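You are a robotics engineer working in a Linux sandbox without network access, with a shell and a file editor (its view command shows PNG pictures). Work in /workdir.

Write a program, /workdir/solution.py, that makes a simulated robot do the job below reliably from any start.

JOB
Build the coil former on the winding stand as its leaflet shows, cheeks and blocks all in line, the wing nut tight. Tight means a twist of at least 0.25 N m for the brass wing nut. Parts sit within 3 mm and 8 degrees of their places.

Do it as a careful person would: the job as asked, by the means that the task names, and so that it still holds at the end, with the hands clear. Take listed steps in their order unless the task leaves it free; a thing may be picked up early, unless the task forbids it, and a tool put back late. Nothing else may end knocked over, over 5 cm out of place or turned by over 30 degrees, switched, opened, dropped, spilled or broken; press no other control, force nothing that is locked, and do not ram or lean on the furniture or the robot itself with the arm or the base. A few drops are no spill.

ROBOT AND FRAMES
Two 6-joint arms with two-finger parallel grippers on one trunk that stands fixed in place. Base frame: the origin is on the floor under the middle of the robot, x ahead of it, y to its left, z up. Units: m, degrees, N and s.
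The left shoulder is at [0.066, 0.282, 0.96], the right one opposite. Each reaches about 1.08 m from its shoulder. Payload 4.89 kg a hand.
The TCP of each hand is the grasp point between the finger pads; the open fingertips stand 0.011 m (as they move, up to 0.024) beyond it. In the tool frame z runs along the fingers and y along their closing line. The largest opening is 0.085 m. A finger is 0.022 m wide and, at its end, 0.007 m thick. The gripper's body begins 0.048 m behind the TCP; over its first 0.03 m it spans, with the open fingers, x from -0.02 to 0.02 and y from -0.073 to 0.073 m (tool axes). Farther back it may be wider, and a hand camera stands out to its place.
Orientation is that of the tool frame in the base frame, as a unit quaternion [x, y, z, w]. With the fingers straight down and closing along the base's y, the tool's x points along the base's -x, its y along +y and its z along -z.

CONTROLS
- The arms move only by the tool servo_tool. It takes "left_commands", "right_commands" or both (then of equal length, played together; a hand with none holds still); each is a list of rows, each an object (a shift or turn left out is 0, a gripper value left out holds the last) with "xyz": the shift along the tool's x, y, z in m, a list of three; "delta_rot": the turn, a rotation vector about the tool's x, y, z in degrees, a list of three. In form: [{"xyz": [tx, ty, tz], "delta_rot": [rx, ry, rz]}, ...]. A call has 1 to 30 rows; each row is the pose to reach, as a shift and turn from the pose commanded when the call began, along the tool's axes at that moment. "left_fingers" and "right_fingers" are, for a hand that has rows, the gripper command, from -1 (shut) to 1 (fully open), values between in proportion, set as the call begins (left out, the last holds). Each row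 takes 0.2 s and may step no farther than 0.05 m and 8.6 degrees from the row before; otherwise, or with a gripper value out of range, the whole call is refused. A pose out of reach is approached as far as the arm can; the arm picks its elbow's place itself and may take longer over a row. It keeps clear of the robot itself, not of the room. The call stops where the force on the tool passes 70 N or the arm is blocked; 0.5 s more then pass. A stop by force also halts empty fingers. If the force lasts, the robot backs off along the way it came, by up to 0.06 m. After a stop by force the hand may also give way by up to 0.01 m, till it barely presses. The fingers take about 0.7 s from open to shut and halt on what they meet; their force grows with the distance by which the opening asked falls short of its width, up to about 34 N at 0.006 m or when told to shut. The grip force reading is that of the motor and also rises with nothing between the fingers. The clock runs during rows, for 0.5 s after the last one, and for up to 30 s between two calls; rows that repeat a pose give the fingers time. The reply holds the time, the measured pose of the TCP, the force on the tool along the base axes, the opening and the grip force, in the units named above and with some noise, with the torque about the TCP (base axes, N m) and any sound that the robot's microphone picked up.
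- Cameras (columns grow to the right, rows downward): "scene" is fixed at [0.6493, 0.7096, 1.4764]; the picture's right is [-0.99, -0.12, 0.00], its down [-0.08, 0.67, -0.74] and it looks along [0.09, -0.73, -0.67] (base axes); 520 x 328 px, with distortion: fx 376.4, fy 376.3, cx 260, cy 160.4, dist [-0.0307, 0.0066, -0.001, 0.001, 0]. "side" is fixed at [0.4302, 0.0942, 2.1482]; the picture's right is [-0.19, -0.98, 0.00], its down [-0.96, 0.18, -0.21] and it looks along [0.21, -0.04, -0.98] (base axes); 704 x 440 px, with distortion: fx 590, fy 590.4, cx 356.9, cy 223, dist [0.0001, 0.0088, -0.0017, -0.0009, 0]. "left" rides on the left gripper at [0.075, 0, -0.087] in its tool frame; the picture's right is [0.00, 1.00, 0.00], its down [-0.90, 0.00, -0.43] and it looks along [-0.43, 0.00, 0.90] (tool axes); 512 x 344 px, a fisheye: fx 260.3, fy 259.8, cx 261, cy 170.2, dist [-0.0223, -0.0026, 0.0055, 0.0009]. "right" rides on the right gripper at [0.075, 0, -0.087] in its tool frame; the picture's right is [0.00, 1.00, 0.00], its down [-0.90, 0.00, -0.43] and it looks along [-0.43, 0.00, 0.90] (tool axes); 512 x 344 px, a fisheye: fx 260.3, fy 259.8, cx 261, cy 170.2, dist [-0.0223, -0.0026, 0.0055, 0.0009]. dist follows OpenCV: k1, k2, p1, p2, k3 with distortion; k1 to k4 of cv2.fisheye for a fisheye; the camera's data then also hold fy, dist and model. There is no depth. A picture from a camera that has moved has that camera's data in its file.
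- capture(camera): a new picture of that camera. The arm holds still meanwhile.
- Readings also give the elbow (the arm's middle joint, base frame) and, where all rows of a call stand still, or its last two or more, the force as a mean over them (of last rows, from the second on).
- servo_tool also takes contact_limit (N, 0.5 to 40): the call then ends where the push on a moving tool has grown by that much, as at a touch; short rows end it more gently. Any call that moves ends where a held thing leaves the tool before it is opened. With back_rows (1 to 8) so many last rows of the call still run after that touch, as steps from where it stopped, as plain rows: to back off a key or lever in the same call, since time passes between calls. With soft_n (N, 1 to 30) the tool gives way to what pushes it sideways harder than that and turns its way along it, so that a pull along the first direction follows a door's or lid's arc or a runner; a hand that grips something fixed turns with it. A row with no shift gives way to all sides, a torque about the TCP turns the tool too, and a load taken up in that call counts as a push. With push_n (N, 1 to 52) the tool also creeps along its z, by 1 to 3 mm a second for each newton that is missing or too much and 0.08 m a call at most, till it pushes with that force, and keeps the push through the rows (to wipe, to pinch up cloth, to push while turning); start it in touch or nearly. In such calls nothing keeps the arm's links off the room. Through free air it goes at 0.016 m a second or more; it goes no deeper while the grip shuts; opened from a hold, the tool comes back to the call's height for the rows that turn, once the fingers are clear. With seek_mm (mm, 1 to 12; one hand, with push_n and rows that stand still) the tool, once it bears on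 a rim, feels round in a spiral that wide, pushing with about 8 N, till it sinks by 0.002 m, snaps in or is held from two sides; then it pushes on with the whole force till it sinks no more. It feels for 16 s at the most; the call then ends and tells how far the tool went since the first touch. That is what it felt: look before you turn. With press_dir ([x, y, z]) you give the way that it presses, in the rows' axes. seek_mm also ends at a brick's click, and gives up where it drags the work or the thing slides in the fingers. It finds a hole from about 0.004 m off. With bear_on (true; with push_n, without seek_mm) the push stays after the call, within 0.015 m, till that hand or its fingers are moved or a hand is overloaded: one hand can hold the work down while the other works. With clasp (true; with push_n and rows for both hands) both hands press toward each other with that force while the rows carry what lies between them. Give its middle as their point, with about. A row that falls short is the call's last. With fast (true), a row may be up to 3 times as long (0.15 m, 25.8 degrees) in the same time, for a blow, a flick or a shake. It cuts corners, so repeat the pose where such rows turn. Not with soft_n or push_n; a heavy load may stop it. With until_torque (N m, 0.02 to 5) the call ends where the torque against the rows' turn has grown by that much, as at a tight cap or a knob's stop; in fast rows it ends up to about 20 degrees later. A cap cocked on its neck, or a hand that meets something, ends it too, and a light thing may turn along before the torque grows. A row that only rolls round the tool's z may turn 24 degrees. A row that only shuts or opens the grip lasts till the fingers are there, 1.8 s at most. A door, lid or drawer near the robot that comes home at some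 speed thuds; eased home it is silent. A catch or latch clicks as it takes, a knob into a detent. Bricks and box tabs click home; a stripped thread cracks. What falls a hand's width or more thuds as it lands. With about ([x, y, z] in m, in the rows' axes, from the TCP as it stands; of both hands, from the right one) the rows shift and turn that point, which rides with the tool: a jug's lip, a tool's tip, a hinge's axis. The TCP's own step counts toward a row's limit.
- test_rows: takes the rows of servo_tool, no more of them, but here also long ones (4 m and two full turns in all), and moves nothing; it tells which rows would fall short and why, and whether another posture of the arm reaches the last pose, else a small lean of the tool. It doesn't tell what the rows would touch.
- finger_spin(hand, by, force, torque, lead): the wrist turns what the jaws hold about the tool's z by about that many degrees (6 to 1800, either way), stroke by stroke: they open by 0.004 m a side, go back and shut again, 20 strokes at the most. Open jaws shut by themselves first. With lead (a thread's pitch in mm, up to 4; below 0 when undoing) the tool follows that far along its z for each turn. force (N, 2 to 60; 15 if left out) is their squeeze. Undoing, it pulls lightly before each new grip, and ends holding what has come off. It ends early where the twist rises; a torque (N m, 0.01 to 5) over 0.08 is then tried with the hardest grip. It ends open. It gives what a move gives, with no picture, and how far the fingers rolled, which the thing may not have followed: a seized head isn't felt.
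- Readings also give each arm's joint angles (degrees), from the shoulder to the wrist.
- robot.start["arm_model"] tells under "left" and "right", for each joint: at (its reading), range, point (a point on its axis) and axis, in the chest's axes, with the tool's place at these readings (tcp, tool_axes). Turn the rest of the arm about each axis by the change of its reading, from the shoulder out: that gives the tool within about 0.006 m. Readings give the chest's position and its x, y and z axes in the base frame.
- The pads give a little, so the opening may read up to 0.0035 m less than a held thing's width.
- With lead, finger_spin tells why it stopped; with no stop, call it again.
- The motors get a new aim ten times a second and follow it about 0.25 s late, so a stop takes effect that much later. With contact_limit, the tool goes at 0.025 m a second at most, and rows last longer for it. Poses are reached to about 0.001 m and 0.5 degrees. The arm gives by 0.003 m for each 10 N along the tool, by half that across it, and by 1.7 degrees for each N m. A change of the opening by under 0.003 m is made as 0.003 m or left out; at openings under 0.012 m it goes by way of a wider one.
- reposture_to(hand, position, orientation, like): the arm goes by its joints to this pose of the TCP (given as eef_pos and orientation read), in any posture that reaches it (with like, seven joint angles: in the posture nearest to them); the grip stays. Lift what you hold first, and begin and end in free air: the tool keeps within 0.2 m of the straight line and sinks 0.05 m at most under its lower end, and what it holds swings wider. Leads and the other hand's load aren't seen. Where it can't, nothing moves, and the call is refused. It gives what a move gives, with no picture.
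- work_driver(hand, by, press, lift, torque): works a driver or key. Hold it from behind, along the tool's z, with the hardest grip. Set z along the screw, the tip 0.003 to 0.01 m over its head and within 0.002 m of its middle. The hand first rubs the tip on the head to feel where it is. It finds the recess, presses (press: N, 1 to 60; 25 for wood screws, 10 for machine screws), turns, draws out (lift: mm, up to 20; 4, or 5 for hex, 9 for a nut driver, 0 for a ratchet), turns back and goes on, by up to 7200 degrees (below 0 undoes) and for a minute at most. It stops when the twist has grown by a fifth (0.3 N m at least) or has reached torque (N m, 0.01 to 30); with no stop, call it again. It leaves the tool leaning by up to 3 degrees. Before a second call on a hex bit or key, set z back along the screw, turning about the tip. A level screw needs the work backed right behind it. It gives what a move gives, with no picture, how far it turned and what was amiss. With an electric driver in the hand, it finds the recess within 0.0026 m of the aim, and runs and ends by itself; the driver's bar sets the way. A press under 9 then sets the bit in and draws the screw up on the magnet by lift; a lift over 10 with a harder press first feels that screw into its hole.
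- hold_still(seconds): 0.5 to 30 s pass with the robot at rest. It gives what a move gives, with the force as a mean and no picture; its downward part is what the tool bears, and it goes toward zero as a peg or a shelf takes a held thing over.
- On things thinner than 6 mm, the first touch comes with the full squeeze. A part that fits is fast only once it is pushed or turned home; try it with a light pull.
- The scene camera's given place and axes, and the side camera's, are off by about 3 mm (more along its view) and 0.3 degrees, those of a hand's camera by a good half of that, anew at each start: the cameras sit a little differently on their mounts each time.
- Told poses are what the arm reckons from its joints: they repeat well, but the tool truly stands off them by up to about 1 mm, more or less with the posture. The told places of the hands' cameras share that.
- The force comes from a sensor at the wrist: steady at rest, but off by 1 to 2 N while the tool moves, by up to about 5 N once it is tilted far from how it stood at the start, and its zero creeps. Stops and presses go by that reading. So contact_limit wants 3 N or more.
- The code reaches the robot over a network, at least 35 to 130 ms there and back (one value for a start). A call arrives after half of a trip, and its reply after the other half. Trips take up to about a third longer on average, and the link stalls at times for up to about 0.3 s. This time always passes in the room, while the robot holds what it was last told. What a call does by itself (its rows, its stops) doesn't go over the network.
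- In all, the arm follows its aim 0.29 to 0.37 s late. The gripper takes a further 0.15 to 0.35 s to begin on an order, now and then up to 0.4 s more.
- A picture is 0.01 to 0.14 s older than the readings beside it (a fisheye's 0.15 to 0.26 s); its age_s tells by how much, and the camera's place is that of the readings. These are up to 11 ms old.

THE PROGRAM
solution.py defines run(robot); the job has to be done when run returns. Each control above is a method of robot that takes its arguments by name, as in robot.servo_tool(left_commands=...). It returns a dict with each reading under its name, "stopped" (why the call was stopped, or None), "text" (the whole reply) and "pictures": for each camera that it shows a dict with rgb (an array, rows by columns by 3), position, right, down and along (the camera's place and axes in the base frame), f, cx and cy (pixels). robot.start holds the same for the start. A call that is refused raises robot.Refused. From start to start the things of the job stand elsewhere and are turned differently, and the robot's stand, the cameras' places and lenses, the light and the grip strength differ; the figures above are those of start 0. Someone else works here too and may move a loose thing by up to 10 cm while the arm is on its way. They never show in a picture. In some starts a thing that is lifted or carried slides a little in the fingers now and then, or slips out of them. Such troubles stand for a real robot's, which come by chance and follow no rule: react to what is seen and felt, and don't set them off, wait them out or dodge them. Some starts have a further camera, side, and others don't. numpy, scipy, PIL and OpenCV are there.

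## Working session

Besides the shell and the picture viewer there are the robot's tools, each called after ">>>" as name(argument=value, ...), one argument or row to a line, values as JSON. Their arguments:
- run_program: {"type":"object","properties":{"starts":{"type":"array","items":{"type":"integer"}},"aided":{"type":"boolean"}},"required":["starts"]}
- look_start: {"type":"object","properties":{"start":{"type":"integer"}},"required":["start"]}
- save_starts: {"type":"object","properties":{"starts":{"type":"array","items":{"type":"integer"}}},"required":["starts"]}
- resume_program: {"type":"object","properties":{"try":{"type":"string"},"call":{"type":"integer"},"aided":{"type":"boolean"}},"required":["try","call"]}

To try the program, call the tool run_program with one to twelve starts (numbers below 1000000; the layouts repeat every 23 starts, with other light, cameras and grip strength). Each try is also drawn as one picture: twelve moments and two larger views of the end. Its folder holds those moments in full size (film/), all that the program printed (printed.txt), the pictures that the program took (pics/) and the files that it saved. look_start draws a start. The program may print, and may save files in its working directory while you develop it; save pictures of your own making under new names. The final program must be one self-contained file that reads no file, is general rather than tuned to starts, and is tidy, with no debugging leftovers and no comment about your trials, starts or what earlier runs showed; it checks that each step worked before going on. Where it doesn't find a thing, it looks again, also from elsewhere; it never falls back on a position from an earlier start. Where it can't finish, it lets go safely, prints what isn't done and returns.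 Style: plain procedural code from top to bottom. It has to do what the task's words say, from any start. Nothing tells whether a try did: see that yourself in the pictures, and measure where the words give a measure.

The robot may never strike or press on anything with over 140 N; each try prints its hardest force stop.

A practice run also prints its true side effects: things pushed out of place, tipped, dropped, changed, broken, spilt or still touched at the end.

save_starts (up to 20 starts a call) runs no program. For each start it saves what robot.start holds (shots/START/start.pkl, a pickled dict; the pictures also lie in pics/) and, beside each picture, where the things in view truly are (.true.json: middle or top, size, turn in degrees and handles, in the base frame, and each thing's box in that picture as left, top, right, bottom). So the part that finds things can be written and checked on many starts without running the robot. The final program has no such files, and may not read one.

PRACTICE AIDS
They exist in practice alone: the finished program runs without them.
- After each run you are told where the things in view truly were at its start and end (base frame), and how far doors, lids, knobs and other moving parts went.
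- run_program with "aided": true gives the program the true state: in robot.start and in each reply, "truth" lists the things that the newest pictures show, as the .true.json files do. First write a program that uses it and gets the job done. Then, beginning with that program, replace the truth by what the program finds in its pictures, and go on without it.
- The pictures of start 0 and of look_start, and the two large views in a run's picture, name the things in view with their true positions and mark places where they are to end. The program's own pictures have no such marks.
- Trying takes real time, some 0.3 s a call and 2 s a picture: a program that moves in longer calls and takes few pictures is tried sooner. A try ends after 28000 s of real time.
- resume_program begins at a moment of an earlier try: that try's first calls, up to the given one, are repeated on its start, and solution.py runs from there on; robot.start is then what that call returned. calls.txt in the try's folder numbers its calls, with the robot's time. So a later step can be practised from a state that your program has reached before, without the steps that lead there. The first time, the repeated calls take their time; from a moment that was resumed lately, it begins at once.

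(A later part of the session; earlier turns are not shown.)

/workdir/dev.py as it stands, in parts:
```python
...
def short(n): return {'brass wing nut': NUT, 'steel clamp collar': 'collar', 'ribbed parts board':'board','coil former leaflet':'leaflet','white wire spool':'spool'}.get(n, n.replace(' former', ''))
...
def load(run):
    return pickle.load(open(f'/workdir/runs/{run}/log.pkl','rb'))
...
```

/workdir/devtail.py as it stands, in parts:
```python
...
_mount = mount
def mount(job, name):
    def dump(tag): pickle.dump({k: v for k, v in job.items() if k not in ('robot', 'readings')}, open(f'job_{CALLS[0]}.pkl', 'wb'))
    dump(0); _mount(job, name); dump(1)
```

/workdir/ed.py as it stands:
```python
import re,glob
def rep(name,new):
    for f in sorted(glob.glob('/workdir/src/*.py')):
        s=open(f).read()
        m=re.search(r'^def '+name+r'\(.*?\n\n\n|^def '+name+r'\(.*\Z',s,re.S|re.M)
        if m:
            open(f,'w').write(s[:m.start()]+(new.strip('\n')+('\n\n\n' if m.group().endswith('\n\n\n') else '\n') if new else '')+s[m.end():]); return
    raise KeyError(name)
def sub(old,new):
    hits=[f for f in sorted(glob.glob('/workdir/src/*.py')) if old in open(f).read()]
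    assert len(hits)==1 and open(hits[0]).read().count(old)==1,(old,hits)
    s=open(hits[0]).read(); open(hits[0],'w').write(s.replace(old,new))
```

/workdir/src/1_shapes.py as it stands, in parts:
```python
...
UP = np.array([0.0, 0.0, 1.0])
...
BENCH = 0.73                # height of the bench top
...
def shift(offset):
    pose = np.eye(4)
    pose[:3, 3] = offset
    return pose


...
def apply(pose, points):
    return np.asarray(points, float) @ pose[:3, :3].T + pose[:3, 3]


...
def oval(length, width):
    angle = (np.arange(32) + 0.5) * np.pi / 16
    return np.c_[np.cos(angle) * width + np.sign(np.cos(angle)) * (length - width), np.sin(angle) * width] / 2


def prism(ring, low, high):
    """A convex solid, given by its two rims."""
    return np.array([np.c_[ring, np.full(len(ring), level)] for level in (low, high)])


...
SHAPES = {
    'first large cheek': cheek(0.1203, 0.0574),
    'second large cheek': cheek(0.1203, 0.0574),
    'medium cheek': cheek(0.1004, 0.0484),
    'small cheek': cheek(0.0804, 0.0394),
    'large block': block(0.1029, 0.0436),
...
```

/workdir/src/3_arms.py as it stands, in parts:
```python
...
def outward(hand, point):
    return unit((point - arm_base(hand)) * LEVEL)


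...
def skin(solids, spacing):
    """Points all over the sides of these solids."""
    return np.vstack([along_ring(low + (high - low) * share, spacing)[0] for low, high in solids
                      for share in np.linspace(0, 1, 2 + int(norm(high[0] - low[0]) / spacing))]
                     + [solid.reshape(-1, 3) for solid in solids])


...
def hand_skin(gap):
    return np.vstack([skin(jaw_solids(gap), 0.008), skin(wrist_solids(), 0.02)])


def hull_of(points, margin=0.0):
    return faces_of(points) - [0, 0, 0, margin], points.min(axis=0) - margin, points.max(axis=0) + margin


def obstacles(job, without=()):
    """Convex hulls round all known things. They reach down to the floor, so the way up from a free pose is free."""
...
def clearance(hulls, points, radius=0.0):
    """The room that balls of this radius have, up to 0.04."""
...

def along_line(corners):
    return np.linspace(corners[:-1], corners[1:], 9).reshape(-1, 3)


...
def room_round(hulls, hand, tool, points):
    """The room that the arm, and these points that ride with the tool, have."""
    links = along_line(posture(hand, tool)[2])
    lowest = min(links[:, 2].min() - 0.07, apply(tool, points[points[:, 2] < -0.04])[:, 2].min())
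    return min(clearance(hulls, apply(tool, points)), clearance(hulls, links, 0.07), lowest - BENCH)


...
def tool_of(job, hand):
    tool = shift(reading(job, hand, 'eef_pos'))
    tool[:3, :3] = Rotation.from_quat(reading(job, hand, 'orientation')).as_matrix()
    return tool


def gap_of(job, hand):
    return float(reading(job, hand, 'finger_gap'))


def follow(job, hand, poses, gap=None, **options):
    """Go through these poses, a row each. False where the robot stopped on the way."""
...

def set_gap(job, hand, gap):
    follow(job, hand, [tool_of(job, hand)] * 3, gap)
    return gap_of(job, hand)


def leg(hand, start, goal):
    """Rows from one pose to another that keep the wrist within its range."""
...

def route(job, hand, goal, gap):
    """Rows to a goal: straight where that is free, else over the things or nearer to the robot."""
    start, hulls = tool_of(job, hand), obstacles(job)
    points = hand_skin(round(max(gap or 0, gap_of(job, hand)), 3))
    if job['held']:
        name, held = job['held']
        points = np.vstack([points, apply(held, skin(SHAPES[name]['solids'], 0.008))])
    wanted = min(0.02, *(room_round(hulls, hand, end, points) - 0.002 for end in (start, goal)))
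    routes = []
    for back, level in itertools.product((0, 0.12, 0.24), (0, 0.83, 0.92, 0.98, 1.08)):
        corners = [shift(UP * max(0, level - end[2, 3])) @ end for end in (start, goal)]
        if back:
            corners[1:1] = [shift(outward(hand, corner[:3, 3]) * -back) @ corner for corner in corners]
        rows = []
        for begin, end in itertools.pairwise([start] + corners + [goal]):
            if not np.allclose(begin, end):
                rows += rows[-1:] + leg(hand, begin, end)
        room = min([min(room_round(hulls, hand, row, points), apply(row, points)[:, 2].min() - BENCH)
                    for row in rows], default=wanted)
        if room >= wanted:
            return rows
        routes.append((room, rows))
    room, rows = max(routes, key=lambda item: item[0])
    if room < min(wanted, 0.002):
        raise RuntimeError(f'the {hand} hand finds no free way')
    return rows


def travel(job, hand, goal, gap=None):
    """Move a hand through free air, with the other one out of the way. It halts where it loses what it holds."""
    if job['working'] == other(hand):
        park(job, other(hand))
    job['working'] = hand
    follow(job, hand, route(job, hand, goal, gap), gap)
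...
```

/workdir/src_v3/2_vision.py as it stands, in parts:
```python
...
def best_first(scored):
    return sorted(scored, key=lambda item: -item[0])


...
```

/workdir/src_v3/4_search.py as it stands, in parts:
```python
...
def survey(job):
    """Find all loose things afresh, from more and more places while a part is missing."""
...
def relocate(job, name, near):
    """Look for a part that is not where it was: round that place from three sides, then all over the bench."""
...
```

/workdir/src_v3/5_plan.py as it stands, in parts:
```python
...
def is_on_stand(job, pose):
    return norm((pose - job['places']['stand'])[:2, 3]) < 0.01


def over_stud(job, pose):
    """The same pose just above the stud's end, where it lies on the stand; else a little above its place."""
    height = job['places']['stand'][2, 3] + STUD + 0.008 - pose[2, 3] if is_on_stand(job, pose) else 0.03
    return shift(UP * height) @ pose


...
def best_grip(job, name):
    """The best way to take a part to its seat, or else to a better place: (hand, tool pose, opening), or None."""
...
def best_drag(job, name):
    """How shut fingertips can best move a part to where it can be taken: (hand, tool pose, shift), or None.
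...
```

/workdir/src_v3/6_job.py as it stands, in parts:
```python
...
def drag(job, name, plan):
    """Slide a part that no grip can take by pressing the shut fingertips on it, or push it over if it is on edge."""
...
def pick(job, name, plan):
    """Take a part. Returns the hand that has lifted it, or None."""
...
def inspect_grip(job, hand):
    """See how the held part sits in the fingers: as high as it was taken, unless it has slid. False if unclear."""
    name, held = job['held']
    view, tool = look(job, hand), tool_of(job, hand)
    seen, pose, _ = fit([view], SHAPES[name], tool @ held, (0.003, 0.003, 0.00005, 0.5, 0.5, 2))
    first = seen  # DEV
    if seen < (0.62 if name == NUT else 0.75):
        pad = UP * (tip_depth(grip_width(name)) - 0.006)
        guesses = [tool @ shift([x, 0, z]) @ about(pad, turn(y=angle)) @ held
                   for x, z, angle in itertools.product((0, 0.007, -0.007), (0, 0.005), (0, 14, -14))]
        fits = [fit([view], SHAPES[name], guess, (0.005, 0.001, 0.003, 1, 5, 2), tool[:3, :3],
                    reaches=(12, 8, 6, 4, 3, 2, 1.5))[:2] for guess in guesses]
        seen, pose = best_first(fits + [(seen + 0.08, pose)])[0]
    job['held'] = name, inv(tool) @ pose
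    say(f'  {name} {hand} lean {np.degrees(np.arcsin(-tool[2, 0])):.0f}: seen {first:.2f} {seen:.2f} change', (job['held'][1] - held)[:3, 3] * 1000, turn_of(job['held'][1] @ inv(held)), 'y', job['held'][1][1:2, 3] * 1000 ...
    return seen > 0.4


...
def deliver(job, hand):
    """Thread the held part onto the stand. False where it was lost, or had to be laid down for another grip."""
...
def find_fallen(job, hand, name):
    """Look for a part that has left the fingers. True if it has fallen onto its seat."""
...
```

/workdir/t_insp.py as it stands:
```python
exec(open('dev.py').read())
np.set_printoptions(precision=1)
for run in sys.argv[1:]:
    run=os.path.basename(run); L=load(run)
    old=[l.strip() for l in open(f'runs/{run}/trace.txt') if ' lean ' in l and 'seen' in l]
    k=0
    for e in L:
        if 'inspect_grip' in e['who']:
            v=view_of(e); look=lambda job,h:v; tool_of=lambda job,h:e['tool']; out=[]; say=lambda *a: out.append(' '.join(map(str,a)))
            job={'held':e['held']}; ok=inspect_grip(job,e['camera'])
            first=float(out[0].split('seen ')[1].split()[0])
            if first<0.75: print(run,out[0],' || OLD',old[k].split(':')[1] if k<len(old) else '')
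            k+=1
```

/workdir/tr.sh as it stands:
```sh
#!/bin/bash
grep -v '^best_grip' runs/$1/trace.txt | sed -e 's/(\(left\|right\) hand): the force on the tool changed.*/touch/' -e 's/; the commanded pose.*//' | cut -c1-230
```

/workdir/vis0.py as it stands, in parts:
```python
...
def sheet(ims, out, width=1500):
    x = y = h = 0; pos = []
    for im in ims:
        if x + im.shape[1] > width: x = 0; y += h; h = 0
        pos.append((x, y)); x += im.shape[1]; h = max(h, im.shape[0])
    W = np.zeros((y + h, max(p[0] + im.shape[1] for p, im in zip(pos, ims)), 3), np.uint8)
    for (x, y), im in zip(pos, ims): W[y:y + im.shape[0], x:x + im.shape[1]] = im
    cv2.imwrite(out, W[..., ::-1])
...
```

>>> run_program(
  starts=[2322,2306,2317,2327,2331,2334,2332,2335],
)

```text
start 2322: the program ran to its end; ended at 805 s after 332 calls; force stops 0; side effects: none; picture: runs/021_start2322/film.png
truly, at the start (base frame, m): large former cheek middle [0.876, 0.277, 0.75], turned -7.0 degrees; large former block middle [0.831, -0.378, 0.736], turned -4.0 degrees; large former cheek middle [0.707, 0.181, 0.75], turned -5.0 degrees; medium former block middle [0.773, -0.06, 0.736], turned -79.0 degrees; medium former cheek middle [0.717, 0.29, 0.75], turned -3.0 degrees; small former block middle [0.783, -0.233, 0.736], turned 48.0 degrees; small former cheek middle [0.867, 0.167, 0.75], turned -1.0 degrees; steel clamp collar middle [0.764, 0.045, 0.735], turned 98.0 degrees; brass wing nut middle [0.678, -0.268, 0.742], turned -71.0 degrees; ribbed parts board middle [0.792, 0.229, 0.739], turned -95.0 degrees
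truly, at the end (base frame, m): large former cheek middle [0.85, 0.01, 0.782], turned -89.0 degrees; large former block middle [0.85, 0.009, 0.791], turned -90.0 degrees; large former cheek middle [0.85, 0.01, 0.8], turned 90.0 degrees; medium former block middle [0.85, 0.009, 0.809], turned -91.0 degrees; medium former cheek middle [0.85, 0.009, 0.818], turned 90.0 degrees; small former block middle [0.85, 0.009, 0.827], turned 89.0 degrees; small former cheek middle [0.85, 0.009, 0.836], turned 89.0 degrees; steel clamp collar middle [0.85, 0.01, 0.844], turned -39.0 degrees; brass wing nut middle [0.85, 0.01, 0.863], turned 129.0 degrees
truly, parts that move: brown spares mailer left inner wall turns from 90 (shut) to 0 (open) degrees: -0 at the start, -0 to -0 on the way, -0 at the end; brown spares mailer left wall top turns from 90 (shut) to 0 (open) degrees: -0 at the start, -0 to -0 on the way, -0 at the end; brown spares mailer left back ear turns from 90 (shut) to 0 (open) degrees: 0 at the start, 0 to 0 on the way, 0 at the end; brown spares mailer left outer wall turns from 90 (shut) to 0 (open) degrees: -0 at the start, -0 to -0 on the way, -0 at the end; brown spares mailer left lid wing turns from 90 (shut) to 0 (open) degrees: 0 at the start, 0 to 0 on the way, 0 at the end; brown spares mailer left front ear turns from 90 (shut) to 0 (open) degrees: -0 at the start, -0 to -0 on the way, -0 at the end
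  touch short -0.7 seen 0.72 [-0.3  0.4  0. ] 0.1
  on stand wing nut 0.88 <[  0.4   0.5 128.3] yaw 99.7 tilt 0.1>
  twist 0.51 0
  on stand wing nut 0.84 <[  0.2   0.5 119.1] yaw 39.0 tilt 0.1>
The coil former is built and its wing nut is tight.
peak twist 0.54 force 4.9 calls 332 looks 45 real 580 cpu 41

start 2306: the program ran to its end; ended at 772 s after 336 calls; force stops 0; side effects: none; picture: runs/021_start2306/film.png
truly, at the start (base frame, m): large former cheek middle [0.864, 0.328, 0.75], turned 22.0 degrees; large former block middle [0.771, -0.363, 0.736], turned 10.0 degrees; large former cheek middle [0.761, 0.163, 0.75], turned 24.0 degrees; medium former block middle [0.777, 0.013, 0.736], turned -89.0 degrees; medium former cheek middle [0.717, 0.264, 0.75], turned 26.0 degrees; small former block middle [0.946, -0.083, 0.736], turned -131.0 degrees; small former cheek middle [0.908, 0.227, 0.75], turned 28.0 degrees; steel clamp collar middle [0.711, -0.167, 0.735], turned 29.0 degrees; brass wing nut middle [0.658, -0.258, 0.742], turned 39.0 degrees; ribbed parts board middle [0.812, 0.245, 0.739], turned -66.0 degrees
truly, at the end (base frame, m): large former cheek middle [0.85, 0.01, 0.782], turned -90.0 degrees; large former block middle [0.85, 0.01, 0.791], turned -90.0 degrees; large former cheek middle [0.85, 0.01, 0.8], turned 91.0 degrees; medium former block middle [0.85, 0.009, 0.809], turned -90.0 degrees; medium former cheek middle [0.85, 0.009, 0.818], turned 90.0 degrees; small former block middle [0.85, 0.009, 0.827], turned -90.0 degrees; small former cheek middle [0.85, 0.01, 0.836], turned -91.0 degrees; steel clamp collar middle [0.85, 0.01, 0.844], turned 19.0 degrees; brass wing nut middle [0.85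, 0.01, 0.863], turned 170.0 degrees
truly, parts that move: brown spares mailer left inner wall turns from 90 (shut) to 0 (open) degrees: -0 at the start, -0 to -0 on the way, -0 at the end; brown spares mailer left wall top turns from 90 (shut) to 0 (open) degrees: -0 at the start, -0 to -0 on the way, -0 at the end; brown spares mailer left outer wall turns from 90 (shut) to 0 (open) degrees: -0 at the start, -0 to -0 on the way, -0 at the end; brown spares mailer left back ear turns from 90 (shut) to 0 (open) degrees: 0 at the start, 0 to 0 on the way, 0 at the end; brown spares mailer left front ear turns from 90 (shut) to 0 (open) degrees: -0 at the start, -0 to -0 on the way, -0 at the end
  !! call 85 ['heard: thud', 'stopped in row 5 (right hand): the held ']
  * put_down ['right'] 86
  * relocate ['large block'] 89
  * drag ['medium block'] 131
  * relocate ['medium block'] 134
  touch short -1.5 seen 0.69 [-0.6 -0.1  0. ] 0.5
  on stand wing nut 0.75 <[  0.    0.1 129.1] yaw 100.4 tilt 0.0>
  twist 0.57 4
  on stand wing nut 0.80 <[  0.1   0.2 120.2] yaw 79.5 tilt 0.1>
The coil former is built and its wing nut is tight.
peak twist 0.59 force 6.0 calls 336 looks 48 real 587 cpu 49

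start 2317: the program ran to its end; ended at 767 s after 331 calls; force stops 0; side effects: none; picture: runs/021_start2317/film.png
truly, at the start (base frame, m): large former cheek middle [0.925, 0.224, 0.75], turned -5.0 degrees; large former block middle [0.725, -0.363, 0.736], turned 156.0 degrees; large former cheek middle [0.76, 0.123, 0.75], turned -3.0 degrees; medium former block middle [0.971, -0.249, 0.736], turned 101.0 degrees; medium former cheek middle [0.765, 0.232, 0.75], turned -1.0 degrees; small former block middle [0.873, -0.209, 0.736], turned 165.0 degrees; small former cheek middle [0.919, 0.114, 0.75], turned 1.0 degrees; steel clamp collar middle [0.741, -0.073, 0.735], turned -144.0 degrees; brass wing nut middle [0.726, -0.156, 0.742], turned 35.0 degrees
truly, at the end (base frame, m): large former cheek middle [0.85, -0.091, 0.782], turned -90.0 degrees; large former block middle [0.85, -0.09, 0.791], turned 90.0 degrees; large former cheek middle [0.85, -0.09, 0.8], turned 90.0 degrees; medium former block middle [0.85, -0.091, 0.809], turned 90.0 degrees; medium former cheek middle [0.85, -0.09, 0.818], turned 90.0 degrees; small former block middle [0.85, -0.09, 0.827], turned -90.0 degrees; small former cheek middle [0.85, -0.09, 0.836], turned 90.0 degrees; steel clamp collar middle [0.85, -0.09, 0.844], turned 5.0 degrees; brass wing nut middle [0.85, -0.09, 0.863], turned 116.0 degrees
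truly, parts that move: brown spares mailer left inner wall turns from 90 (shut) to 0 (open) degrees: -0 at the start, -0 to -0 on the way, -0 at the end; brown spares mailer left wall top turns from 90 (shut) to 0 (open) degrees: -0 at the start, -0 to -0 on the way, -0 at the end; brown spares mailer left outer wall turns from 90 (shut) to 0 (open) degrees: -0 at the start, -0 to -0 on the way, -0 at the end; brown spares mailer left front ear turns from 90 (shut) to 0 (open) degrees: -0 at the start, -0 to -0 on the way, -0 at the end; brown spares mailer left back ear turns from 90 (shut) to 0 (open) degrees: 0 at the start, 0 to 0 on the way, 0 at the end; brown spares mailer left lid wing turns from 90 (shut) to 0 (open) degrees: 0 at the start, 0 to 0 on the way, 0 at the end
  * relocate ['large block'] 84
  * drag ['medium block'] 129
  * relocate ['medium block'] 132
  !! call 220 ['heard: thud', 'stopped in row 10 (right hand): the held']
  * put_down ['right'] 221
  * relocate ['wing nut'] 224
  touch short 0.1 seen 0.87 [-0.4  0.   0.1] 1.0
  on stand wing nut 0.81 <[  0.3   0.3 128.2] yaw 99.9 tilt 0.1>
  twist 0.54 0
  on stand wing nut 0.87 <[  0.2   0.3 119.5] yaw 25.4 tilt 0.2>
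The coil former is built and its wing nut is tight.
peak twist 0.52 force 5.7 calls 331 looks 49 real 562 cpu 46

start 2327: the program ran to its end; ended at 779 s after 315 calls; force stops 0; side effects: none; picture: runs/021_start2327/film.png
truly, at the start (base frame, m): large former cheek middle [0.932, 0.208, 0.75], turned -4.0 degrees; large former block middle [0.685, -0.245, 0.736], turned -117.0 degrees; large former cheek middle [0.769, 0.104, 0.75], turned -2.0 degrees; medium former block middle [0.966, -0.275, 0.736], turned -87.0 degrees; medium former cheek middle [0.772, 0.214, 0.75], turned 0.0 degrees; small former block middle [0.771, -0.059, 0.736], turned 3.0 degrees; small former cheek middle [0.929, 0.098, 0.75], turned 2.0 degrees; steel clamp collar middle [0.918, -0.038, 0.735], turned 17.0 degrees; brass wing nut middle [0.644, -0.439, 0.742], turned 55.0 degrees
truly, at the end (base frame, m): large former cheek middle [0.85, -0.09, 0.782], turned -90.0 degrees; large former block middle [0.85, -0.09, 0.791], turned -90.0 degrees; large former cheek middle [0.85, -0.09, 0.8], turned 90.0 degrees; medium former block middle [0.85, -0.09, 0.809], turned -89.0 degrees; medium former cheek middle [0.85, -0.09, 0.818], turned 92.0 degrees; small former block middle [0.85, -0.09, 0.827], turned -90.0 degrees; small former cheek middle [0.85, -0.09, 0.836], turned -89.0 degrees; steel clamp collar middle [0.85, -0.09, 0.844], turned 0.0 degrees; brass wing nut middle [0.85, -0.09, 0.863], turned 85.0 degrees
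truly, parts that move: brown spares mailer left inner wall turns from 90 (shut) to 0 (open) degrees: -0 at the start, -0 to -0 on the way, -0 at the end; brown spares mailer left wall top turns from 90 (shut) to 0 (open) degrees: -0 at the start, -0 to -0 on the way, -0 at the end; brown spares mailer left front ear turns from 90 (shut) to 0 (open) degrees: -0 at the start, -0 to -0 on the way, -0 at the end; brown spares mailer left outer wall turns from 90 (shut) to 0 (open) degrees: -0 at the start, -0 to -0 on the way, -0 at the end; brown spares mailer left back ear turns from 90 (shut) to 0 (open) degrees: 0 at the start, 0 to 0 on the way, 0 at the end
  * drag ['collar'] 184
  * relocate ['collar'] 188
  touch short 0.0 seen 0.76 [-0.4  0.2  0. ] 0.7
  on stand wing nut 0.89 <[  0.1   0.3 127.5] yaw 99.8 tilt 0.0>
  twist 0.56 0
  on stand wing nut 0.87 <[  0.    0.4 119.9] yaw -5.3 tilt 0.1>
The coil former is built and its wing nut is tight.
peak twist 0.57 force 9.1 calls 315 looks 44 real 577 cpu 47

start 2331: the program ran to its end; ended at 749 s after 302 calls; force stops 0; side effects: none; picture: runs/021_start2331/film.png
truly, at the start (base frame, m): large former cheek middle [0.838, 0.215, 0.75], turned 11.0 degrees; large former block middle [0.811, -0.257, 0.736], turned -27.0 degrees; large former cheek middle [0.706, 0.072, 0.75], turned 13.0 degrees; medium former block middle [0.662, -0.039, 0.736], turned -176.0 degrees; medium former cheek middle [0.682, 0.179, 0.75], turned 15.0 degrees; small former block middle [0.853, -0.157, 0.736], turned -1.0 degrees; small former cheek middle [0.862, 0.108, 0.75], turned 17.0 degrees; steel clamp collar middle [1.049, -0.316, 0.735], turned 25.0 degrees; brass wing nut middle [0.65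, -0.125, 0.742], turned -49.0 degrees
truly, at the end (base frame, m): large former cheek middle [0.85, -0.04, 0.782], turned -90.0 degrees; large former block middle [0.85, -0.041, 0.791], turned -90.0 degrees; large former cheek middle [0.85, -0.041, 0.8], turned 90.0 degrees; medium former block middle [0.85, -0.041, 0.809], turned 90.0 degrees; medium former cheek middle [0.85, -0.041, 0.818], turned 90.0 degrees; small former block middle [0.85, -0.04, 0.827], turned -90.0 degrees; small former cheek middle [0.85, -0.041, 0.836], turned -90.0 degrees; steel clamp collar middle [0.85, -0.04, 0.844], turned 73.0 degrees; brass wing nut middle [0.85, -0.04, 0.863], turned 170.0 degrees
truly, parts that move: brown spares mailer left inner wall turns from 90 (shut) to 0 (open) degrees: -0 at the start, -0 to -0 on the way, -0 at the end; brown spares mailer left wall top turns from 90 (shut) to 0 (open) degrees: -0 at the start, -0 to -0 on the way, -0 at the end; brown spares mailer left lid wing turns from 90 (shut) to 0 (open) degrees: 0 at the start, 0 to 0 on the way, 0 at the end; brown spares mailer left back ear turns from 90 (shut) to 0 (open) degrees: 0 at the start, 0 to 0 on the way, 0 at the end
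  touch short -1.1 seen 0.82 [-0.7  0.   1.4] 1.2
  touch short -0.1 seen 0.83 [-0.7 -0.1  0. ] 0.6
  on stand wing nut 0.79 <[  0.4   0.7 129.4] yaw 99.3 tilt 0.1>
  twist 0.46 0
  on stand wing nut 0.84 <[  0.3   0.5 119.8] yaw 79.8 tilt 0.0>
The coil former is built and its wing nut is tight.
peak twist 0.46 force 8.3 calls 302 looks 44 real 553 cpu 41

start 2334: the program ran to its end; ended at 921 s after 392 calls; force stops 0; side effects: none; picture: runs/021_start2334/film.png
truly, at the start (base frame, m): large former cheek middle [0.933, 0.322, 0.75], turned -15.0 degrees; large former block middle [0.848, -0.061, 0.736], turned 88.0 degrees; large former cheek middle [0.752, 0.251, 0.75], turned -13.0 degrees; medium former block middle [0.733, 0.085, 0.736], turned 161.0 degrees; medium former cheek middle [0.777, 0.358, 0.75], turned -11.0 degrees; small former block middle [0.66, -0.039, 0.736], turned -174.0 degrees; small former cheek middle [0.908, 0.215, 0.75], turned -9.0 degrees; steel clamp collar middle [0.789, -0.254, 0.735], turned 25.0 degrees; brass wing nut middle [1.025, -0.21, 0.742], turned -115.0 degrees; ribbed parts board middle [0.843, 0.286, 0.739], turned -103.0 degrees
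truly, at the end (base frame, m): large former cheek middle [0.85, 0.06, 0.782], turned -90.0 degrees; large former block middle [0.85, 0.06, 0.791], turned 90.0 degrees; large former cheek middle [0.85, 0.06, 0.8], turned 89.0 degrees; medium former block middle [0.85, 0.059, 0.809], turned -91.0 degrees; medium former cheek middle [0.85, 0.06, 0.818], turned 89.0 degrees; small former block middle [0.85, 0.059, 0.827], turned 89.0 degrees; small former cheek middle [0.85, 0.06, 0.836], turned -90.0 degrees; steel clamp collar middle [0.85, 0.06, 0.844], turned -40.0 degrees; brass wing nut middle [0.85, 0.06, 0.863], turned 112.0 degrees
truly, parts that move: brown spares mailer left inner wall turns from 90 (shut) to 0 (open) degrees: -0 at the start, -0 to -0 on the way, -0 at the end; brown spares mailer left lid wing turns from 90 (shut) to 0 (open) degrees: 0 at the start, 0 to 0 on the way, 0 at the end; brown spares mailer left wall top turns from 90 (shut) to 0 (open) degrees: -0 at the start, -0 to -0 on the way, -0 at the end; brown spares mailer left outer wall turns from 90 (shut) to 0 (open) degrees: -0 at the start, -0 to -0 on the way, -0 at the end; brown spares mailer left back ear turns from 90 (shut) to 0 (open) degrees: 0 at the start, 0 to 0 on the way, 0 at the end
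  * put_down ['right'] 99
  !! call 111 ['stopped in row 1 (left hand): the held t']
  * put_down ['left'] 116
  * relocate ['large block'] 123
  !! call 132 ['stopped in row 17 (left hand): the held ']
  * put_down ['left'] 133
  * relocate ['large block'] 137
  !! call 199 ['stopped in row 4 (left hand): the held t']
  * put_down ['left'] 200
  * relocate ['medium cheek'] 203
  !! call 225 ['stopped in row 4 (left hand): the held t']
  * put_down ['left'] 226
  * relocate ['small block'] 230
  * relocate ['small block'] 238
  touch short -1.0 seen 0.76 [0.2 0.2 0. ] 3.0
  on stand wing nut 0.87 <[  0.3   0.4 127.9] yaw 99.0 tilt 0.1>
  twist 0.53 0
  on stand wing nut 0.84 <[  0.3   0.2 118.7] yaw 21.7 tilt 0.1>
The coil former is built and its wing nut is tight.
peak twist 0.54 force 7.1 calls 392 looks 60 real 651 cpu 49

start 2332: the program ran to its end; ended at 831 s after 351 calls; force stops 0; side effects: none; picture: runs/021_start2332/film.png
truly, at the start (base frame, m): large former cheek middle [0.875, 0.208, 0.75], turned -1.0 degrees; large former block middle [0.909, -0.252, 0.736], turned 107.0 degrees; large former cheek middle [0.717, 0.095, 0.75], turned 1.0 degrees; medium former block middle [0.93, -0.006, 0.736], turned 143.0 degrees; medium former cheek middle [0.715, 0.205, 0.75], turned 3.0 degrees; small former block middle [0.671, -0.33, 0.736], turned -83.0 degrees; small former cheek middle [0.877, 0.098, 0.75], turned 5.0 degrees; steel clamp collar middle [0.715, 0.006, 0.735], turned -159.0 degrees; brass wing nut middle [0.77, -0.245, 0.742], turned -54.0 degrees; ribbed parts board middle [0.796, 0.152, 0.739], turned -89.0 degrees
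truly, at the end (base frame, m): large former cheek middle [0.85, -0.091, 0.782], turned -90.0 degrees; large former block middle [0.85, -0.091, 0.791], turned -90.0 degrees; large former cheek middle [0.85, -0.091, 0.8], turned 90.0 degrees; medium former block middle [0.85, -0.09, 0.809], turned -90.0 degrees; medium former cheek middle [0.85, -0.09, 0.818], turned 90.0 degrees; small former block middle [0.85, -0.091, 0.827], turned -90.0 degrees; small former cheek middle [0.85, -0.091, 0.836], turned 89.0 degrees; steel clamp collar middle [0.85, -0.09, 0.844], turned -5.0 degrees; brass wing nut middle [0.85, -0.09, 0.863], turned 122.0 degrees
truly, parts that move: brown spares mailer left inner wall turns from 90 (shut) to 0 (open) degrees: -0 at the start, -0 to -0 on the way, -0 at the end; brown spares mailer left wall top turns from 90 (shut) to 0 (open) degrees: -0 at the start, -0 to -0 on the way, -0 at the end; brown spares mailer left outer wall turns from 90 (shut) to 0 (open) degrees: -0 at the start, -0 to -0 on the way, -0 at the end; brown spares mailer left front ear turns from 90 (shut) to 0 (open) degrees: -0 at the start, -0 to -0 on the way, -0 at the end; brown spares mailer left back ear turns from 90 (shut) to 0 (open) degrees: 0 at the start, 0 to 0 on the way, 0 at the end
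  !! call 228 ['heard: thud', 'stopped in row 5 (right hand): the held ']
  * put_down ['right'] 229
  * relocate ['wing nut'] 232
  !! call 240 ['stopped in row 4 (right hand): the held ']
  * put_down ['right'] 241
  * relocate ['wing nut'] 244
  touch short -0.2 seen 0.89 [ 0.2  0.5 -0. ] 1.4
  on stand wing nut 0.83 <[  0.4   0.4 129.4] yaw 100.7 tilt 0.1>
  twist 0.47 0
  on stand wing nut 0.80 <[  0.5  -0.2 119.3] yaw 31.9 tilt 0.1>
The coil former is built and its wing nut is tight.
peak twist 0.45 force 5.8 calls 351 looks 48 real 612 cpu 45

start 2335: the program ran to its end; ended at 713 s after 307 calls; force stops 0; side effects: none; picture: runs/021_start2335/film.png
truly, at the start (base frame, m): large former cheek middle [0.858, 0.32, 0.75], turned 7.0 degrees; large former block middle [0.833, -0.143, 0.736], turned -7.0 degrees; large former cheek middle [0.717, 0.186, 0.75], turned 9.0 degrees; medium former block middle [0.984, -0.275, 0.736], turned -65.0 degrees; medium former cheek middle [0.7, 0.295, 0.75], turned 11.0 degrees; small former block middle [0.665, -0.171, 0.736], turned -137.0 degrees; small former cheek middle [0.875, 0.211, 0.75], turned 13.0 degrees; steel clamp collar middle [0.727, -0.018, 0.735], turned -61.0 degrees; brass wing nut middle [0.807, -0.368, 0.742], turned 172.0 degrees; ribbed parts board middle [0.788, 0.253, 0.739], turned -81.0 degrees
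truly, at the end (base frame, m): large former cheek middle [0.85, 0.01, 0.782], turned -90.0 degrees; large former block middle [0.85, 0.009, 0.791], turned -90.0 degrees; large former cheek middle [0.85, 0.01, 0.8], turned 90.0 degrees; medium former block middle [0.85, 0.009, 0.809], turned 89.0 degrees; medium former cheek middle [0.85, 0.01, 0.818], turned 90.0 degrees; small former block middle [0.85, 0.01, 0.827], turned -90.0 degrees; small former cheek middle [0.85, 0.01, 0.836], turned 90.0 degrees; steel clamp collar middle [0.85, 0.01, 0.844], turned 128.0 degrees; brass wing nut middle [0.85, 0.01, 0.863], turned 129.0 degrees
truly, parts that move: brown spares mailer left inner wall turns from 90 (shut) to 0 (open) degrees: -0 at the start, -0 to -0 on the way, -0 at the end; brown spares mailer left wall top turns from 90 (shut) to 0 (open) degrees: -0 at the start, -0 to -0 on the way, -0 at the end; brown spares mailer left outer wall turns from 90 (shut) to 0 (open) degrees: -0 at the start, -0 to -0 on the way, -0 at the end; brown spares mailer left back ear turns from 90 (shut) to 0 (open) degrees: 0 at the start, 0 to 0 on the way, 0 at the end; brown spares mailer left lid wing turns from 90 (shut) to 0 (open) degrees: 0 at the start, 0 to 0 on the way, 0 at the end
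  * relocate ['large block'] 87
  touch short 0.4 seen 0.78 [-0.1  0.2  0.1] 0.3
  on stand wing nut 0.84 <[ -0.1   0.1 129. ] yaw 99.7 tilt 0.1>
  twist 0.58 0
  on stand wing nut 0.83 <[ -0.    0.1 119.2] yaw 38.8 tilt 0.1>
The coil former is built and its wing nut is tight.
peak twist 0.57 force 7.7 calls 307 looks 45 real 522 cpu 41
```

```bash
cd /workdir && cp -r src src_v4; grep -v -e '^set_gap' -e '^feel_to' -e '\[look' runs/021_start2334/trace.txt | awk '/mount\(first large cheek\)/{p=1} /mount\(large block\)/{p=0} p' | sed -e 's/(\(left\|right\) hand): the force on the tool changed.*/touch/' -e 's/; the commanded pose.*//' -e 's/ T \[[^]]*\]//' | cut -c1-190 | head -70
```

```text
mount(first large cheek) @80 -> None
best_grip(large block) @80 -> [right, <[848.2 -65.6 756.2] yaw 88.5 tilt 150.0>, 0.0614]
  recheck large block seen 0.98 of 0.55 colour 1.00 round 0.00 <[847.5 -60.  730.1] yaw 88.4 tilt 0.0> 3
recheck(large block) @84 -> True
best_grip(large block) @84 -> [right, <[847.4 -66.1 756.3] yaw 88.4 tilt 150.0>, 0.0614]
   [call 86] t 186.6 right 9 [0.8478, -0.066, 0.7564] F [1.4, 0.5, 0.4] gap 0.0612 0.0 j7 99.9 
   [call 87] t 188.5 right 3 [0.848, -0.0659, 0.7564] F [1.3, 0.3, 0.5] gap 0.0441 35.3 j7 100.2 
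pick(large block) @88 -> right
   [call 89] t 192.5 right 8 [0.8506, 0.0538, 0.9159] F [1.3, 0.5, 0.0] gap 0.0445 35.7 j7 107.3 
  large block right lean -30: seen 0.16 0.43 change [-12.9  -2.3   3.2] [-0.2 10.4  1.7] y [-2.9]
inspect_grip(right) @91 -> True
   [call 92] t 195.0 right 2 [0.8522, 0.0697, 0.9228] F [1.0, 0.3, -0.5] gap 0.0445 35.5 j7 108.0 
  large block right lean -19: seen 0.26 0.37 change [-0.5  1.  19.7] [ 0.2  3.6 -1.8] y [-1.9]
inspect_grip(right) @94 -> False
   [call 95] t 197.7 right 3 [0.8521, 0.0699, 0.9229] F [1.2, 0.2, -0.3] gap 0.0445 35.6 j7 108.0 
   [call 96] t 203.7 right 25 [0.7433, -0.1417, 0.832] F [-1.4, -0.6, -0.3] gap 0.0445 35.7 j7 -9.7 
   [call 97] t 209.4 right 27 [0.7433, -0.1421, 0.788] F [-1.5, -0.3, 0.7] gap 0.0445 35.2 j7 -9.8 stopped in row 26 touch
   [call 98] t 211.3 right 3 [0.7433, -0.1421, 0.788] F [-1.2, -0.4, -0.1] gap 0.0587 0.1 j7 -9.3 
   [call 99] t 213.0 right 5 [0.7433, -0.1422, 0.8375] F [-1.4, -0.3, -0.3] gap 0.0587 0.0 j7 -9.3 
put_down(right) @99 -> None
deliver(right) @99 -> False
best_grip(large block) @99 -> [right, <[ 756.  -138.3  761.4] yaw -157.7 tilt 150.0>, 0.0614]
  recheck large block seen 0.90 of 0.7 colour 1.00 round 0.00 <[ 784.6 -125.2  732. ] yaw 21.0 tilt 2.2> 18
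recheck(large block) @102 -> True
best_grip(large block) @102 -> [left, <[ 778.6 -127.3  756.8] yaw 21.0 tilt 150.0>, 0.0614]
  recheck large block seen 1.00 of 0.55 colour 1.00 round 0.00 <[ 786.2 -124.7  730. ] yaw 21.1 tilt 0.0> 3
recheck(large block) @106 -> True
best_grip(large block) @106 -> [left, <[ 780.6 -126.9  756.3] yaw 21.1 tilt 150.0>, 0.0614]
   [call 108] t 229.6 left 9 [0.7807, -0.1273, 0.7564] F [-0.5, -0.7, -1.2] gap 0.0612 0.0 j7 -127.4 
   [call 109] t 232.2 left 3 [0.7807, -0.1272, 0.7564] F [-0.1, -0.7, -1.0] gap 0.0441 35.4 j7 -127.4 
pick(large block) @110 -> left
   [call 111] t 234.2 left 3 [0.7806, -0.1271, 0.7866] F [-0.7, -0.7, -2.2] gap 0.0333 0.0 j7 -127.9 stopped in row 1 (left hand): the held thing left the tool
   [call 112] t 241.1 left 30 [0.7582, -0.1319, 0.8297] F [-0.7, -0.2, -0.2] gap 0.0 26.0 j7 52.8 
   [call 113] t 244.9 left 15 [0.7472, -0.1354, 0.8065] F [-0.5, 0.0, 0.0] gap 0.0 25.3 j7 139.3 
   [call 114] t 249.9 left 28 [0.7474, -0.1342, 0.7695] F [-0.5, -0.6, 0.9] gap 0.0 26.8 j7 139.8 stopped in row 22 touch
   [call 115] t 251.6 left 3 [0.7474, -0.1341, 0.7699] F [-0.7, -0.6, 1.3] gap 0.0141 0.1 j7 139.8 
   [call 116] t 253.3 left 5 [0.7474, -0.1342, 0.8189] F [-0.4, -0.1, -0.2] gap 0.0141 0.2 j7 139.8 
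put_down(left) @116 -> None
deliver(left) @116 -> False
best_grip(large block) @116 -> [left, <[ 747.8 -134.1  769.2] yaw -68.9 tilt 150.0>, 0.0614]
recheck(large block) @119 -> False
  recheck large block seen 0.87 of 0.7 colour 1.00 round 0.00 <[ 791.9 -120.4  730. ] yaw 26.6 tilt 0.0> 18
recheck(large block) @123 -> True
relocate(large block) @123 -> None
pick(large block) @123 -> None
best_grip(large block) @123 -> [left, <[ 786.5 -123.1  756.2] yaw 26.6 tilt 150.0>, 0.0614]
  recheck large block seen 0.97 of 0.55 colour 1.00 round 0.00 <[ 792.4 -120.1  730.1] yaw 26.4 tilt 0.0> 3
recheck(large block) @127 -> True
best_grip(large block) @127 -> [left, <[ 787.  -122.8  756.3] yaw 26.4 tilt 150.0>, 0.0614]
   [call 129] t 279.6 left 9 [0.7871, -0.1222, 0.756] F [-0.5, -0.5, -1.0] gap 0.0619 0.1 j7 -122.2 
   [call 130] t 281.3 left 3 [0.7871, -0.1222, 0.7561] F [-0.9, -0.6, -0.9] gap 0.0441 36.2 j7 -122.2 
pick(large block) @131 -> left
   [call 132] t 287.0 left 30 [0.805, -0.0705, 0.921] F [-0.8, -0.6, -0.9] gap 0.0076 2.1 j7 -60.0 stopped in row 17 (left hand): the held thing left the tool
   [call 133] t 288.3 left 3 [0.8048, -0.0704, 0.921] F [-0.6, -0.7, -0.9] gap 0.0 29.8 j7 -60.0 
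put_down(left) @133 -> None
deliver(left) @133 -> False
  recheck large block seen 0.95 of 0.7 colour 1.00 round 0.00 <[806.4 -91.2 730. ] yaw 14.5 tilt 0.0> 3
recheck(large block) @137 -> True
relocate(large block) @137 -> None
best_grip(large block) @137 -> [left, <[800.6 -92.7 756.2] yaw 14.5 tilt 150.0>, 0.0614]
  recheck large block seen 0.99 of 0.55 colour 1.00 round 0.01 <[807.  -91.2 730.1] yaw 14.5 tilt 0.0> 3
recheck(large block) @141 -> True
best_grip(large block) @141 -> [left, <[801.2 -92.7 756.3] yaw 14.5 tilt 150.0>, 0.0614]
   [call 143] t 311.5 left 9 [0.8016, -0.0926, 0.7562] F [-0.4, -0.6, -1.1] gap 0.0612 0.0 j7 -138.2 
   [call 144] t 313.4 left 3 [0.8016, -0.0926, 0.7562] F [-0.4, -0.9, -1.0] gap 0.0441 35.7 j7 -137.7 
pick(large block) @145 -> left
   [call 146] t 322.0 left 30 [0.8326, 0.006, 0.9203] F [-0.9, -0.7, -0.4] gap 0.0441 35.6 j7 9.4 
   [call 147] t 326.1 left 17 [0.8512, 0.0649, 0.9143] F [-0.4, -0.1, -0.2] gap 0.0441 34.8 j7 97.9 
  large block left lean -30: seen 0.42 0.93 change [-2.6 -0.   5. ] [-0.  -0.8  0.5] y [-0.2]
inspect_grip(left) @149 -> True
```

```bash
cd /workdir && grep 'look.*inspect' runs/021_start2334/trace.txt | head -3; cat > t.py <<'EOF'
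exec(open('dev.py').read())
L=load('021_start2334'); I=[e for e in L if 'inspect_grip' in e['who']][1:3]
sheet([cv2.resize(e['pic']['rgb'],None,fx=1.6,fy=1.6) for e in I],'v/a.png',1700)
EOF
python3 t.py
```

```text
   [look 21 call 74] left ['deliver', 'f', 'inspect_grip']
   [look 23 call 91] right ['deliver', 'f', 'inspect_grip']
   [look 24 call 94] right ['deliver', 'f', 'inspect_grip']
```

View /workdir/v/a.png

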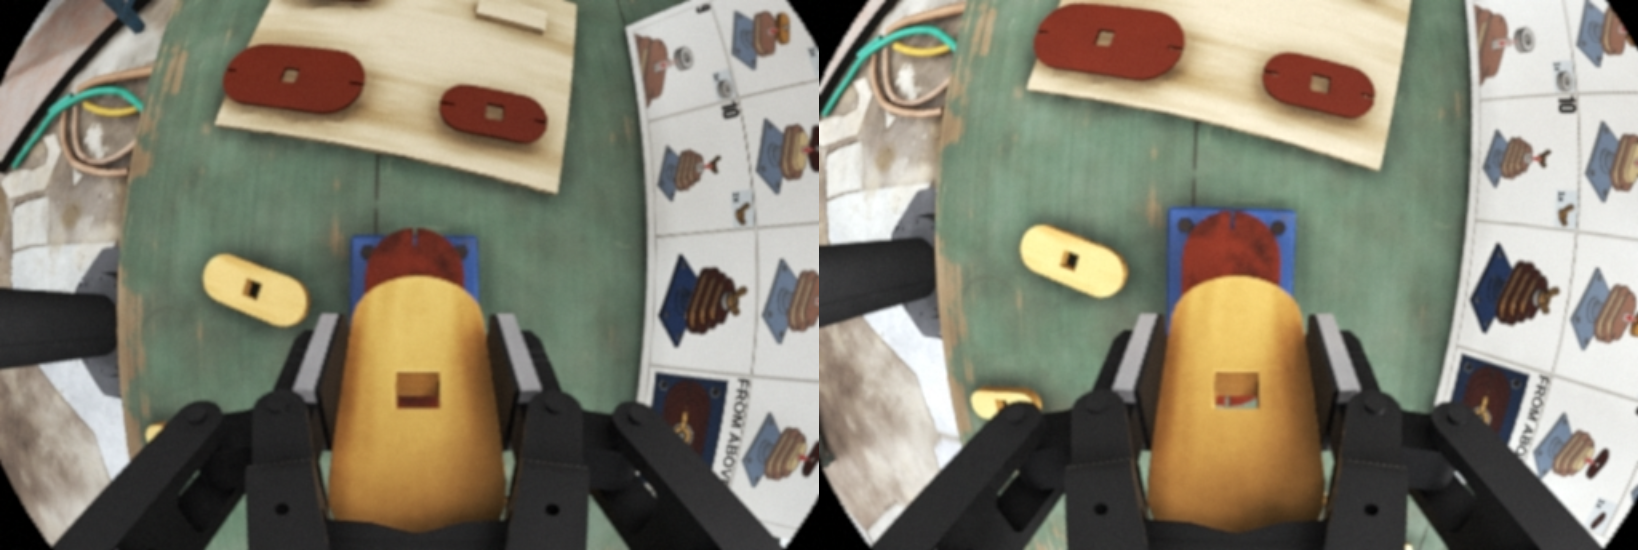

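```bash
cd /workdir && cat > t_route.py <<'EOF'
exec(open('dev.py').read())
L=load('021_start2334'); e0,e=L[22],L[23]
start=e0['tool'].copy(); start[:3,3]=[0.848,-0.0659,0.7864]
job={'places':e['places'],'held':e['held']}; tool_of=lambda j,h:start; gap_of=lambda j,h:.044
t=time.time(); rows=route(job,'right',e['tool'],None); print(len(rows),time.time()-t)
n,held=e['held']; P=apply(held,skin(SHAPES[n]['solids'],.002)); H=obstacles(job); R=np.array([start]+rows)
print([round(clearance(H,apply(r,P))*1000,1) for r in R])
print(min(clearance(H,apply(r,P))*1000 for r in np.linspace(R[:-1],R[1:],20).reshape(-1,4,4)))
t=time.time(); [room_round(H,'right',r,hand_skin(.044)) for r in R]; print((time.time()-t)/len(R))
EOF
python3 t_route.py
```

```text
8 0.07999134063720703
[np.float64(8.5), np.float64(9.5), np.float64(18.0), np.float64(18.0), np.float64(34.3), np.float64(8.0), np.float64(11.2), np.float64(22.7), np.float64(28.4)]
-3.398952910615094
0.0010800361633300781
```

```bash
cd /workdir && python3 - <<'EOF'
from ed import *
rep('route','''def route(job, hand, goal, gap):
    """Rows to a goal: straight where that is free, else over the things or nearer to the robot.

    Only close to its ends may the way be as tight as they are.
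    """
    start, hulls = tool_of(job, hand), obstacles(job)
    points = hand_skin(round(max(gap or 0, gap_of(job, hand)), 3))
    if job['held']:
        name, held = job['held']
        points = np.vstack([points, apply(held, skin(SHAPES[name]['solids'], 0.008))])
    ends = [(end, room_round(hulls, hand, end, points) - 0.002) for end in (start, goal)]
    routes = []
    for back, level in itertools.product((0, 0.12, 0.24), (0, 0.83, 0.92, 0.98, 1.08)):
        corners = [shift(UP * max(0, level - end[2, 3])) @ end for end in (start, goal)]
        if back:
            corners[1:1] = [shift(outward(hand, corner[:3, 3]) * -back) @ corner for corner in corners]
        rows = []
        for begin, end in itertools.pairwise([start] + corners + [goal]):
            if not np.allclose(begin, end):
                rows += rows[-1:] + leg(hand, begin, end)
        way = along_line(np.array([start] + rows + [goal]), 5)
        rooms = np.array([min(room_round(hulls, hand, pose, points), apply(pose, points)[:, 2].min() - BENCH)
                          for pose in way])
        wanted = np.min([room + 0.2 * norm((way - end)[:, :2, 3], axis=1) for end, room in ends], axis=0)
        spare = (rooms - np.minimum(wanted, 0.02)).min()
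        if spare >= 0:
            return rows
        if rooms.min() >= min(wanted.min(), 0.002):
            routes.append((spare, rows))
    if not routes:
        raise RuntimeError(f'the {hand} hand finds no free way')
    return best_first(routes)[0][1]
''')
rep('along_line','''def along_line(corners, count=9):
    """So many points, or poses, on each stretch between these."""
    return np.concatenate(np.linspace(corners[:-1], corners[1:], count))
''')
rep('set_gap','''def set_gap(job, hand, gap):
    """Move the fingers and wait for them; once more, where a thing that leaves them cuts the wait short."""
    if not follow(job, hand, [tool_of(job, hand)] * 3, gap):
        follow(job, hand, [tool_of(job, hand)] * 3, gap)
    return gap_of(job, hand)
''')
sub('''def over_stud(job, pose):''','''def is_under_stack(job, name):
    """Whether a part lies so far under the stand's plate, or the cheeks, that it would strike them when lifted."""
    pose = job['places'][name]
    column = hull_of(apply(job['places']['stand'], prism(oval(0.124, 0.061), -1, 1).reshape(-1, 3)))
    return not is_on_stand(job, pose) and clearance([column], apply(pose, skin(SHAPES[name]['solids'], 0.008))) < 0


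def over_stud(job, pose):''')
rep('mount','''def mount(job, name):
    """Bring a part to its seat on the stand. One that cannot well be taken is first slid to a better place."""
    misses = drags = 0
    for _ in range(20):
        if name not in job['places']:
            survey(job)
        if name not in job['places']:
            raise RuntimeError(f'the {name} is nowhere to be seen')
        grip = best_grip(job, name)
        awkward = grip is None or misses >= 3 or drags < 3 and is_under_stack(job, name)
        slide = best_drag(job, name) if awkward else None
        if slide:
            drag(job, name, slide)
            relocate(job, name, job['places'][name])
            misses, drags = 0, drags + 1
        elif grip:
            hand = pick(job, name, grip)
            misses = 0 if hand else misses + 1
            if hand and (deliver(job, hand) or name not in job['places'] and find_fallen(job, hand, name)):
                job['mounted'].append(name)
                return
        elif misses < 3:
            relocate(job, name, job['places'][name])
            misses += 1
        else:
            raise RuntimeError(f'no hand can get at the {name}')
    raise RuntimeError(f'the {name} would not go onto the stand')
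''')
sub("(0, 14, -14))]","(0, 14, -14, 30, -30))]")
sub("    return seen > 0.4\n","    return seen > 0.55\n")
EOF
python3 t_route.py; python3 t_insp.py 021_start2334 | head -4; grep -h ' lean ' runs/02[01]*/trace.txt | sed 's/ change.*//' | awk '{print $NF, $0}' | sort -n | head -8
```

```text
11 0.2852020263671875
[np.float64(8.5), np.float64(9.1), 40.0, 40.0, 40.0, 40.0, np.float64(32.8), np.float64(32.9), np.float64(32.8), np.float64(32.8), np.float64(32.8), np.float64(28.4)]
8.548912478690527
0.0011767943700154622
021_start2334   large block right lean -30: seen 0.16 0.43 change [-12.9  -2.3   3.2] [-0.2 10.4  1.7] y [-2.9]  || OLD  seen 0.16 0.43 change [-12.9  -2.3   3.2] [-0.2 10.4  1.7] y [-2.9]
021_start2334   large block right lean -19: seen 0.26 0.44 change [-8.2  1.3 13.6] [ 0.1 25.6  0.8] y [-1.7]  || OLD  seen 0.26 0.37 change [-0.5  1.  19.7] [ 0.2  3.6 -1.8] y [-1.9]
021_start2334   large block left lean -30: seen 0.42 0.93 change [-2.6 -0.   5. ] [-0.  -0.8  0.5] y [-0.2]  || OLD  seen 0.42 0.93 change [-2.6 -0.   5. ] [-0.  -0.8  0.5] y [-0.2]
021_start2334   medium block right lean -30: seen 0.53 1.00 change [-0.6  1.1  2.8] [ 0.2  0.4 -0.2] y [0.1]  || OLD  seen 0.53 1.00 change [-0.5  1.1  2.8] [ 0.3  0.7 -0.1] y [0.1]
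0.37   large block right lean -19: seen 0.26 0.37
0.43   large block right lean -30: seen 0.16 0.43
0.67   wing nut left lean -49: seen 0.67 0.67
0.67   wing nut right lean -50: seen 0.67 0.67
0.69   wing nut right lean -50: seen 0.69 0.69
0.69   wing nut right lean -50: seen 0.69 0.69
0.70   wing nut right lean -50: seen 0.70 0.70
0.70   wing nut right lean -70: seen 0.70 0.70
```

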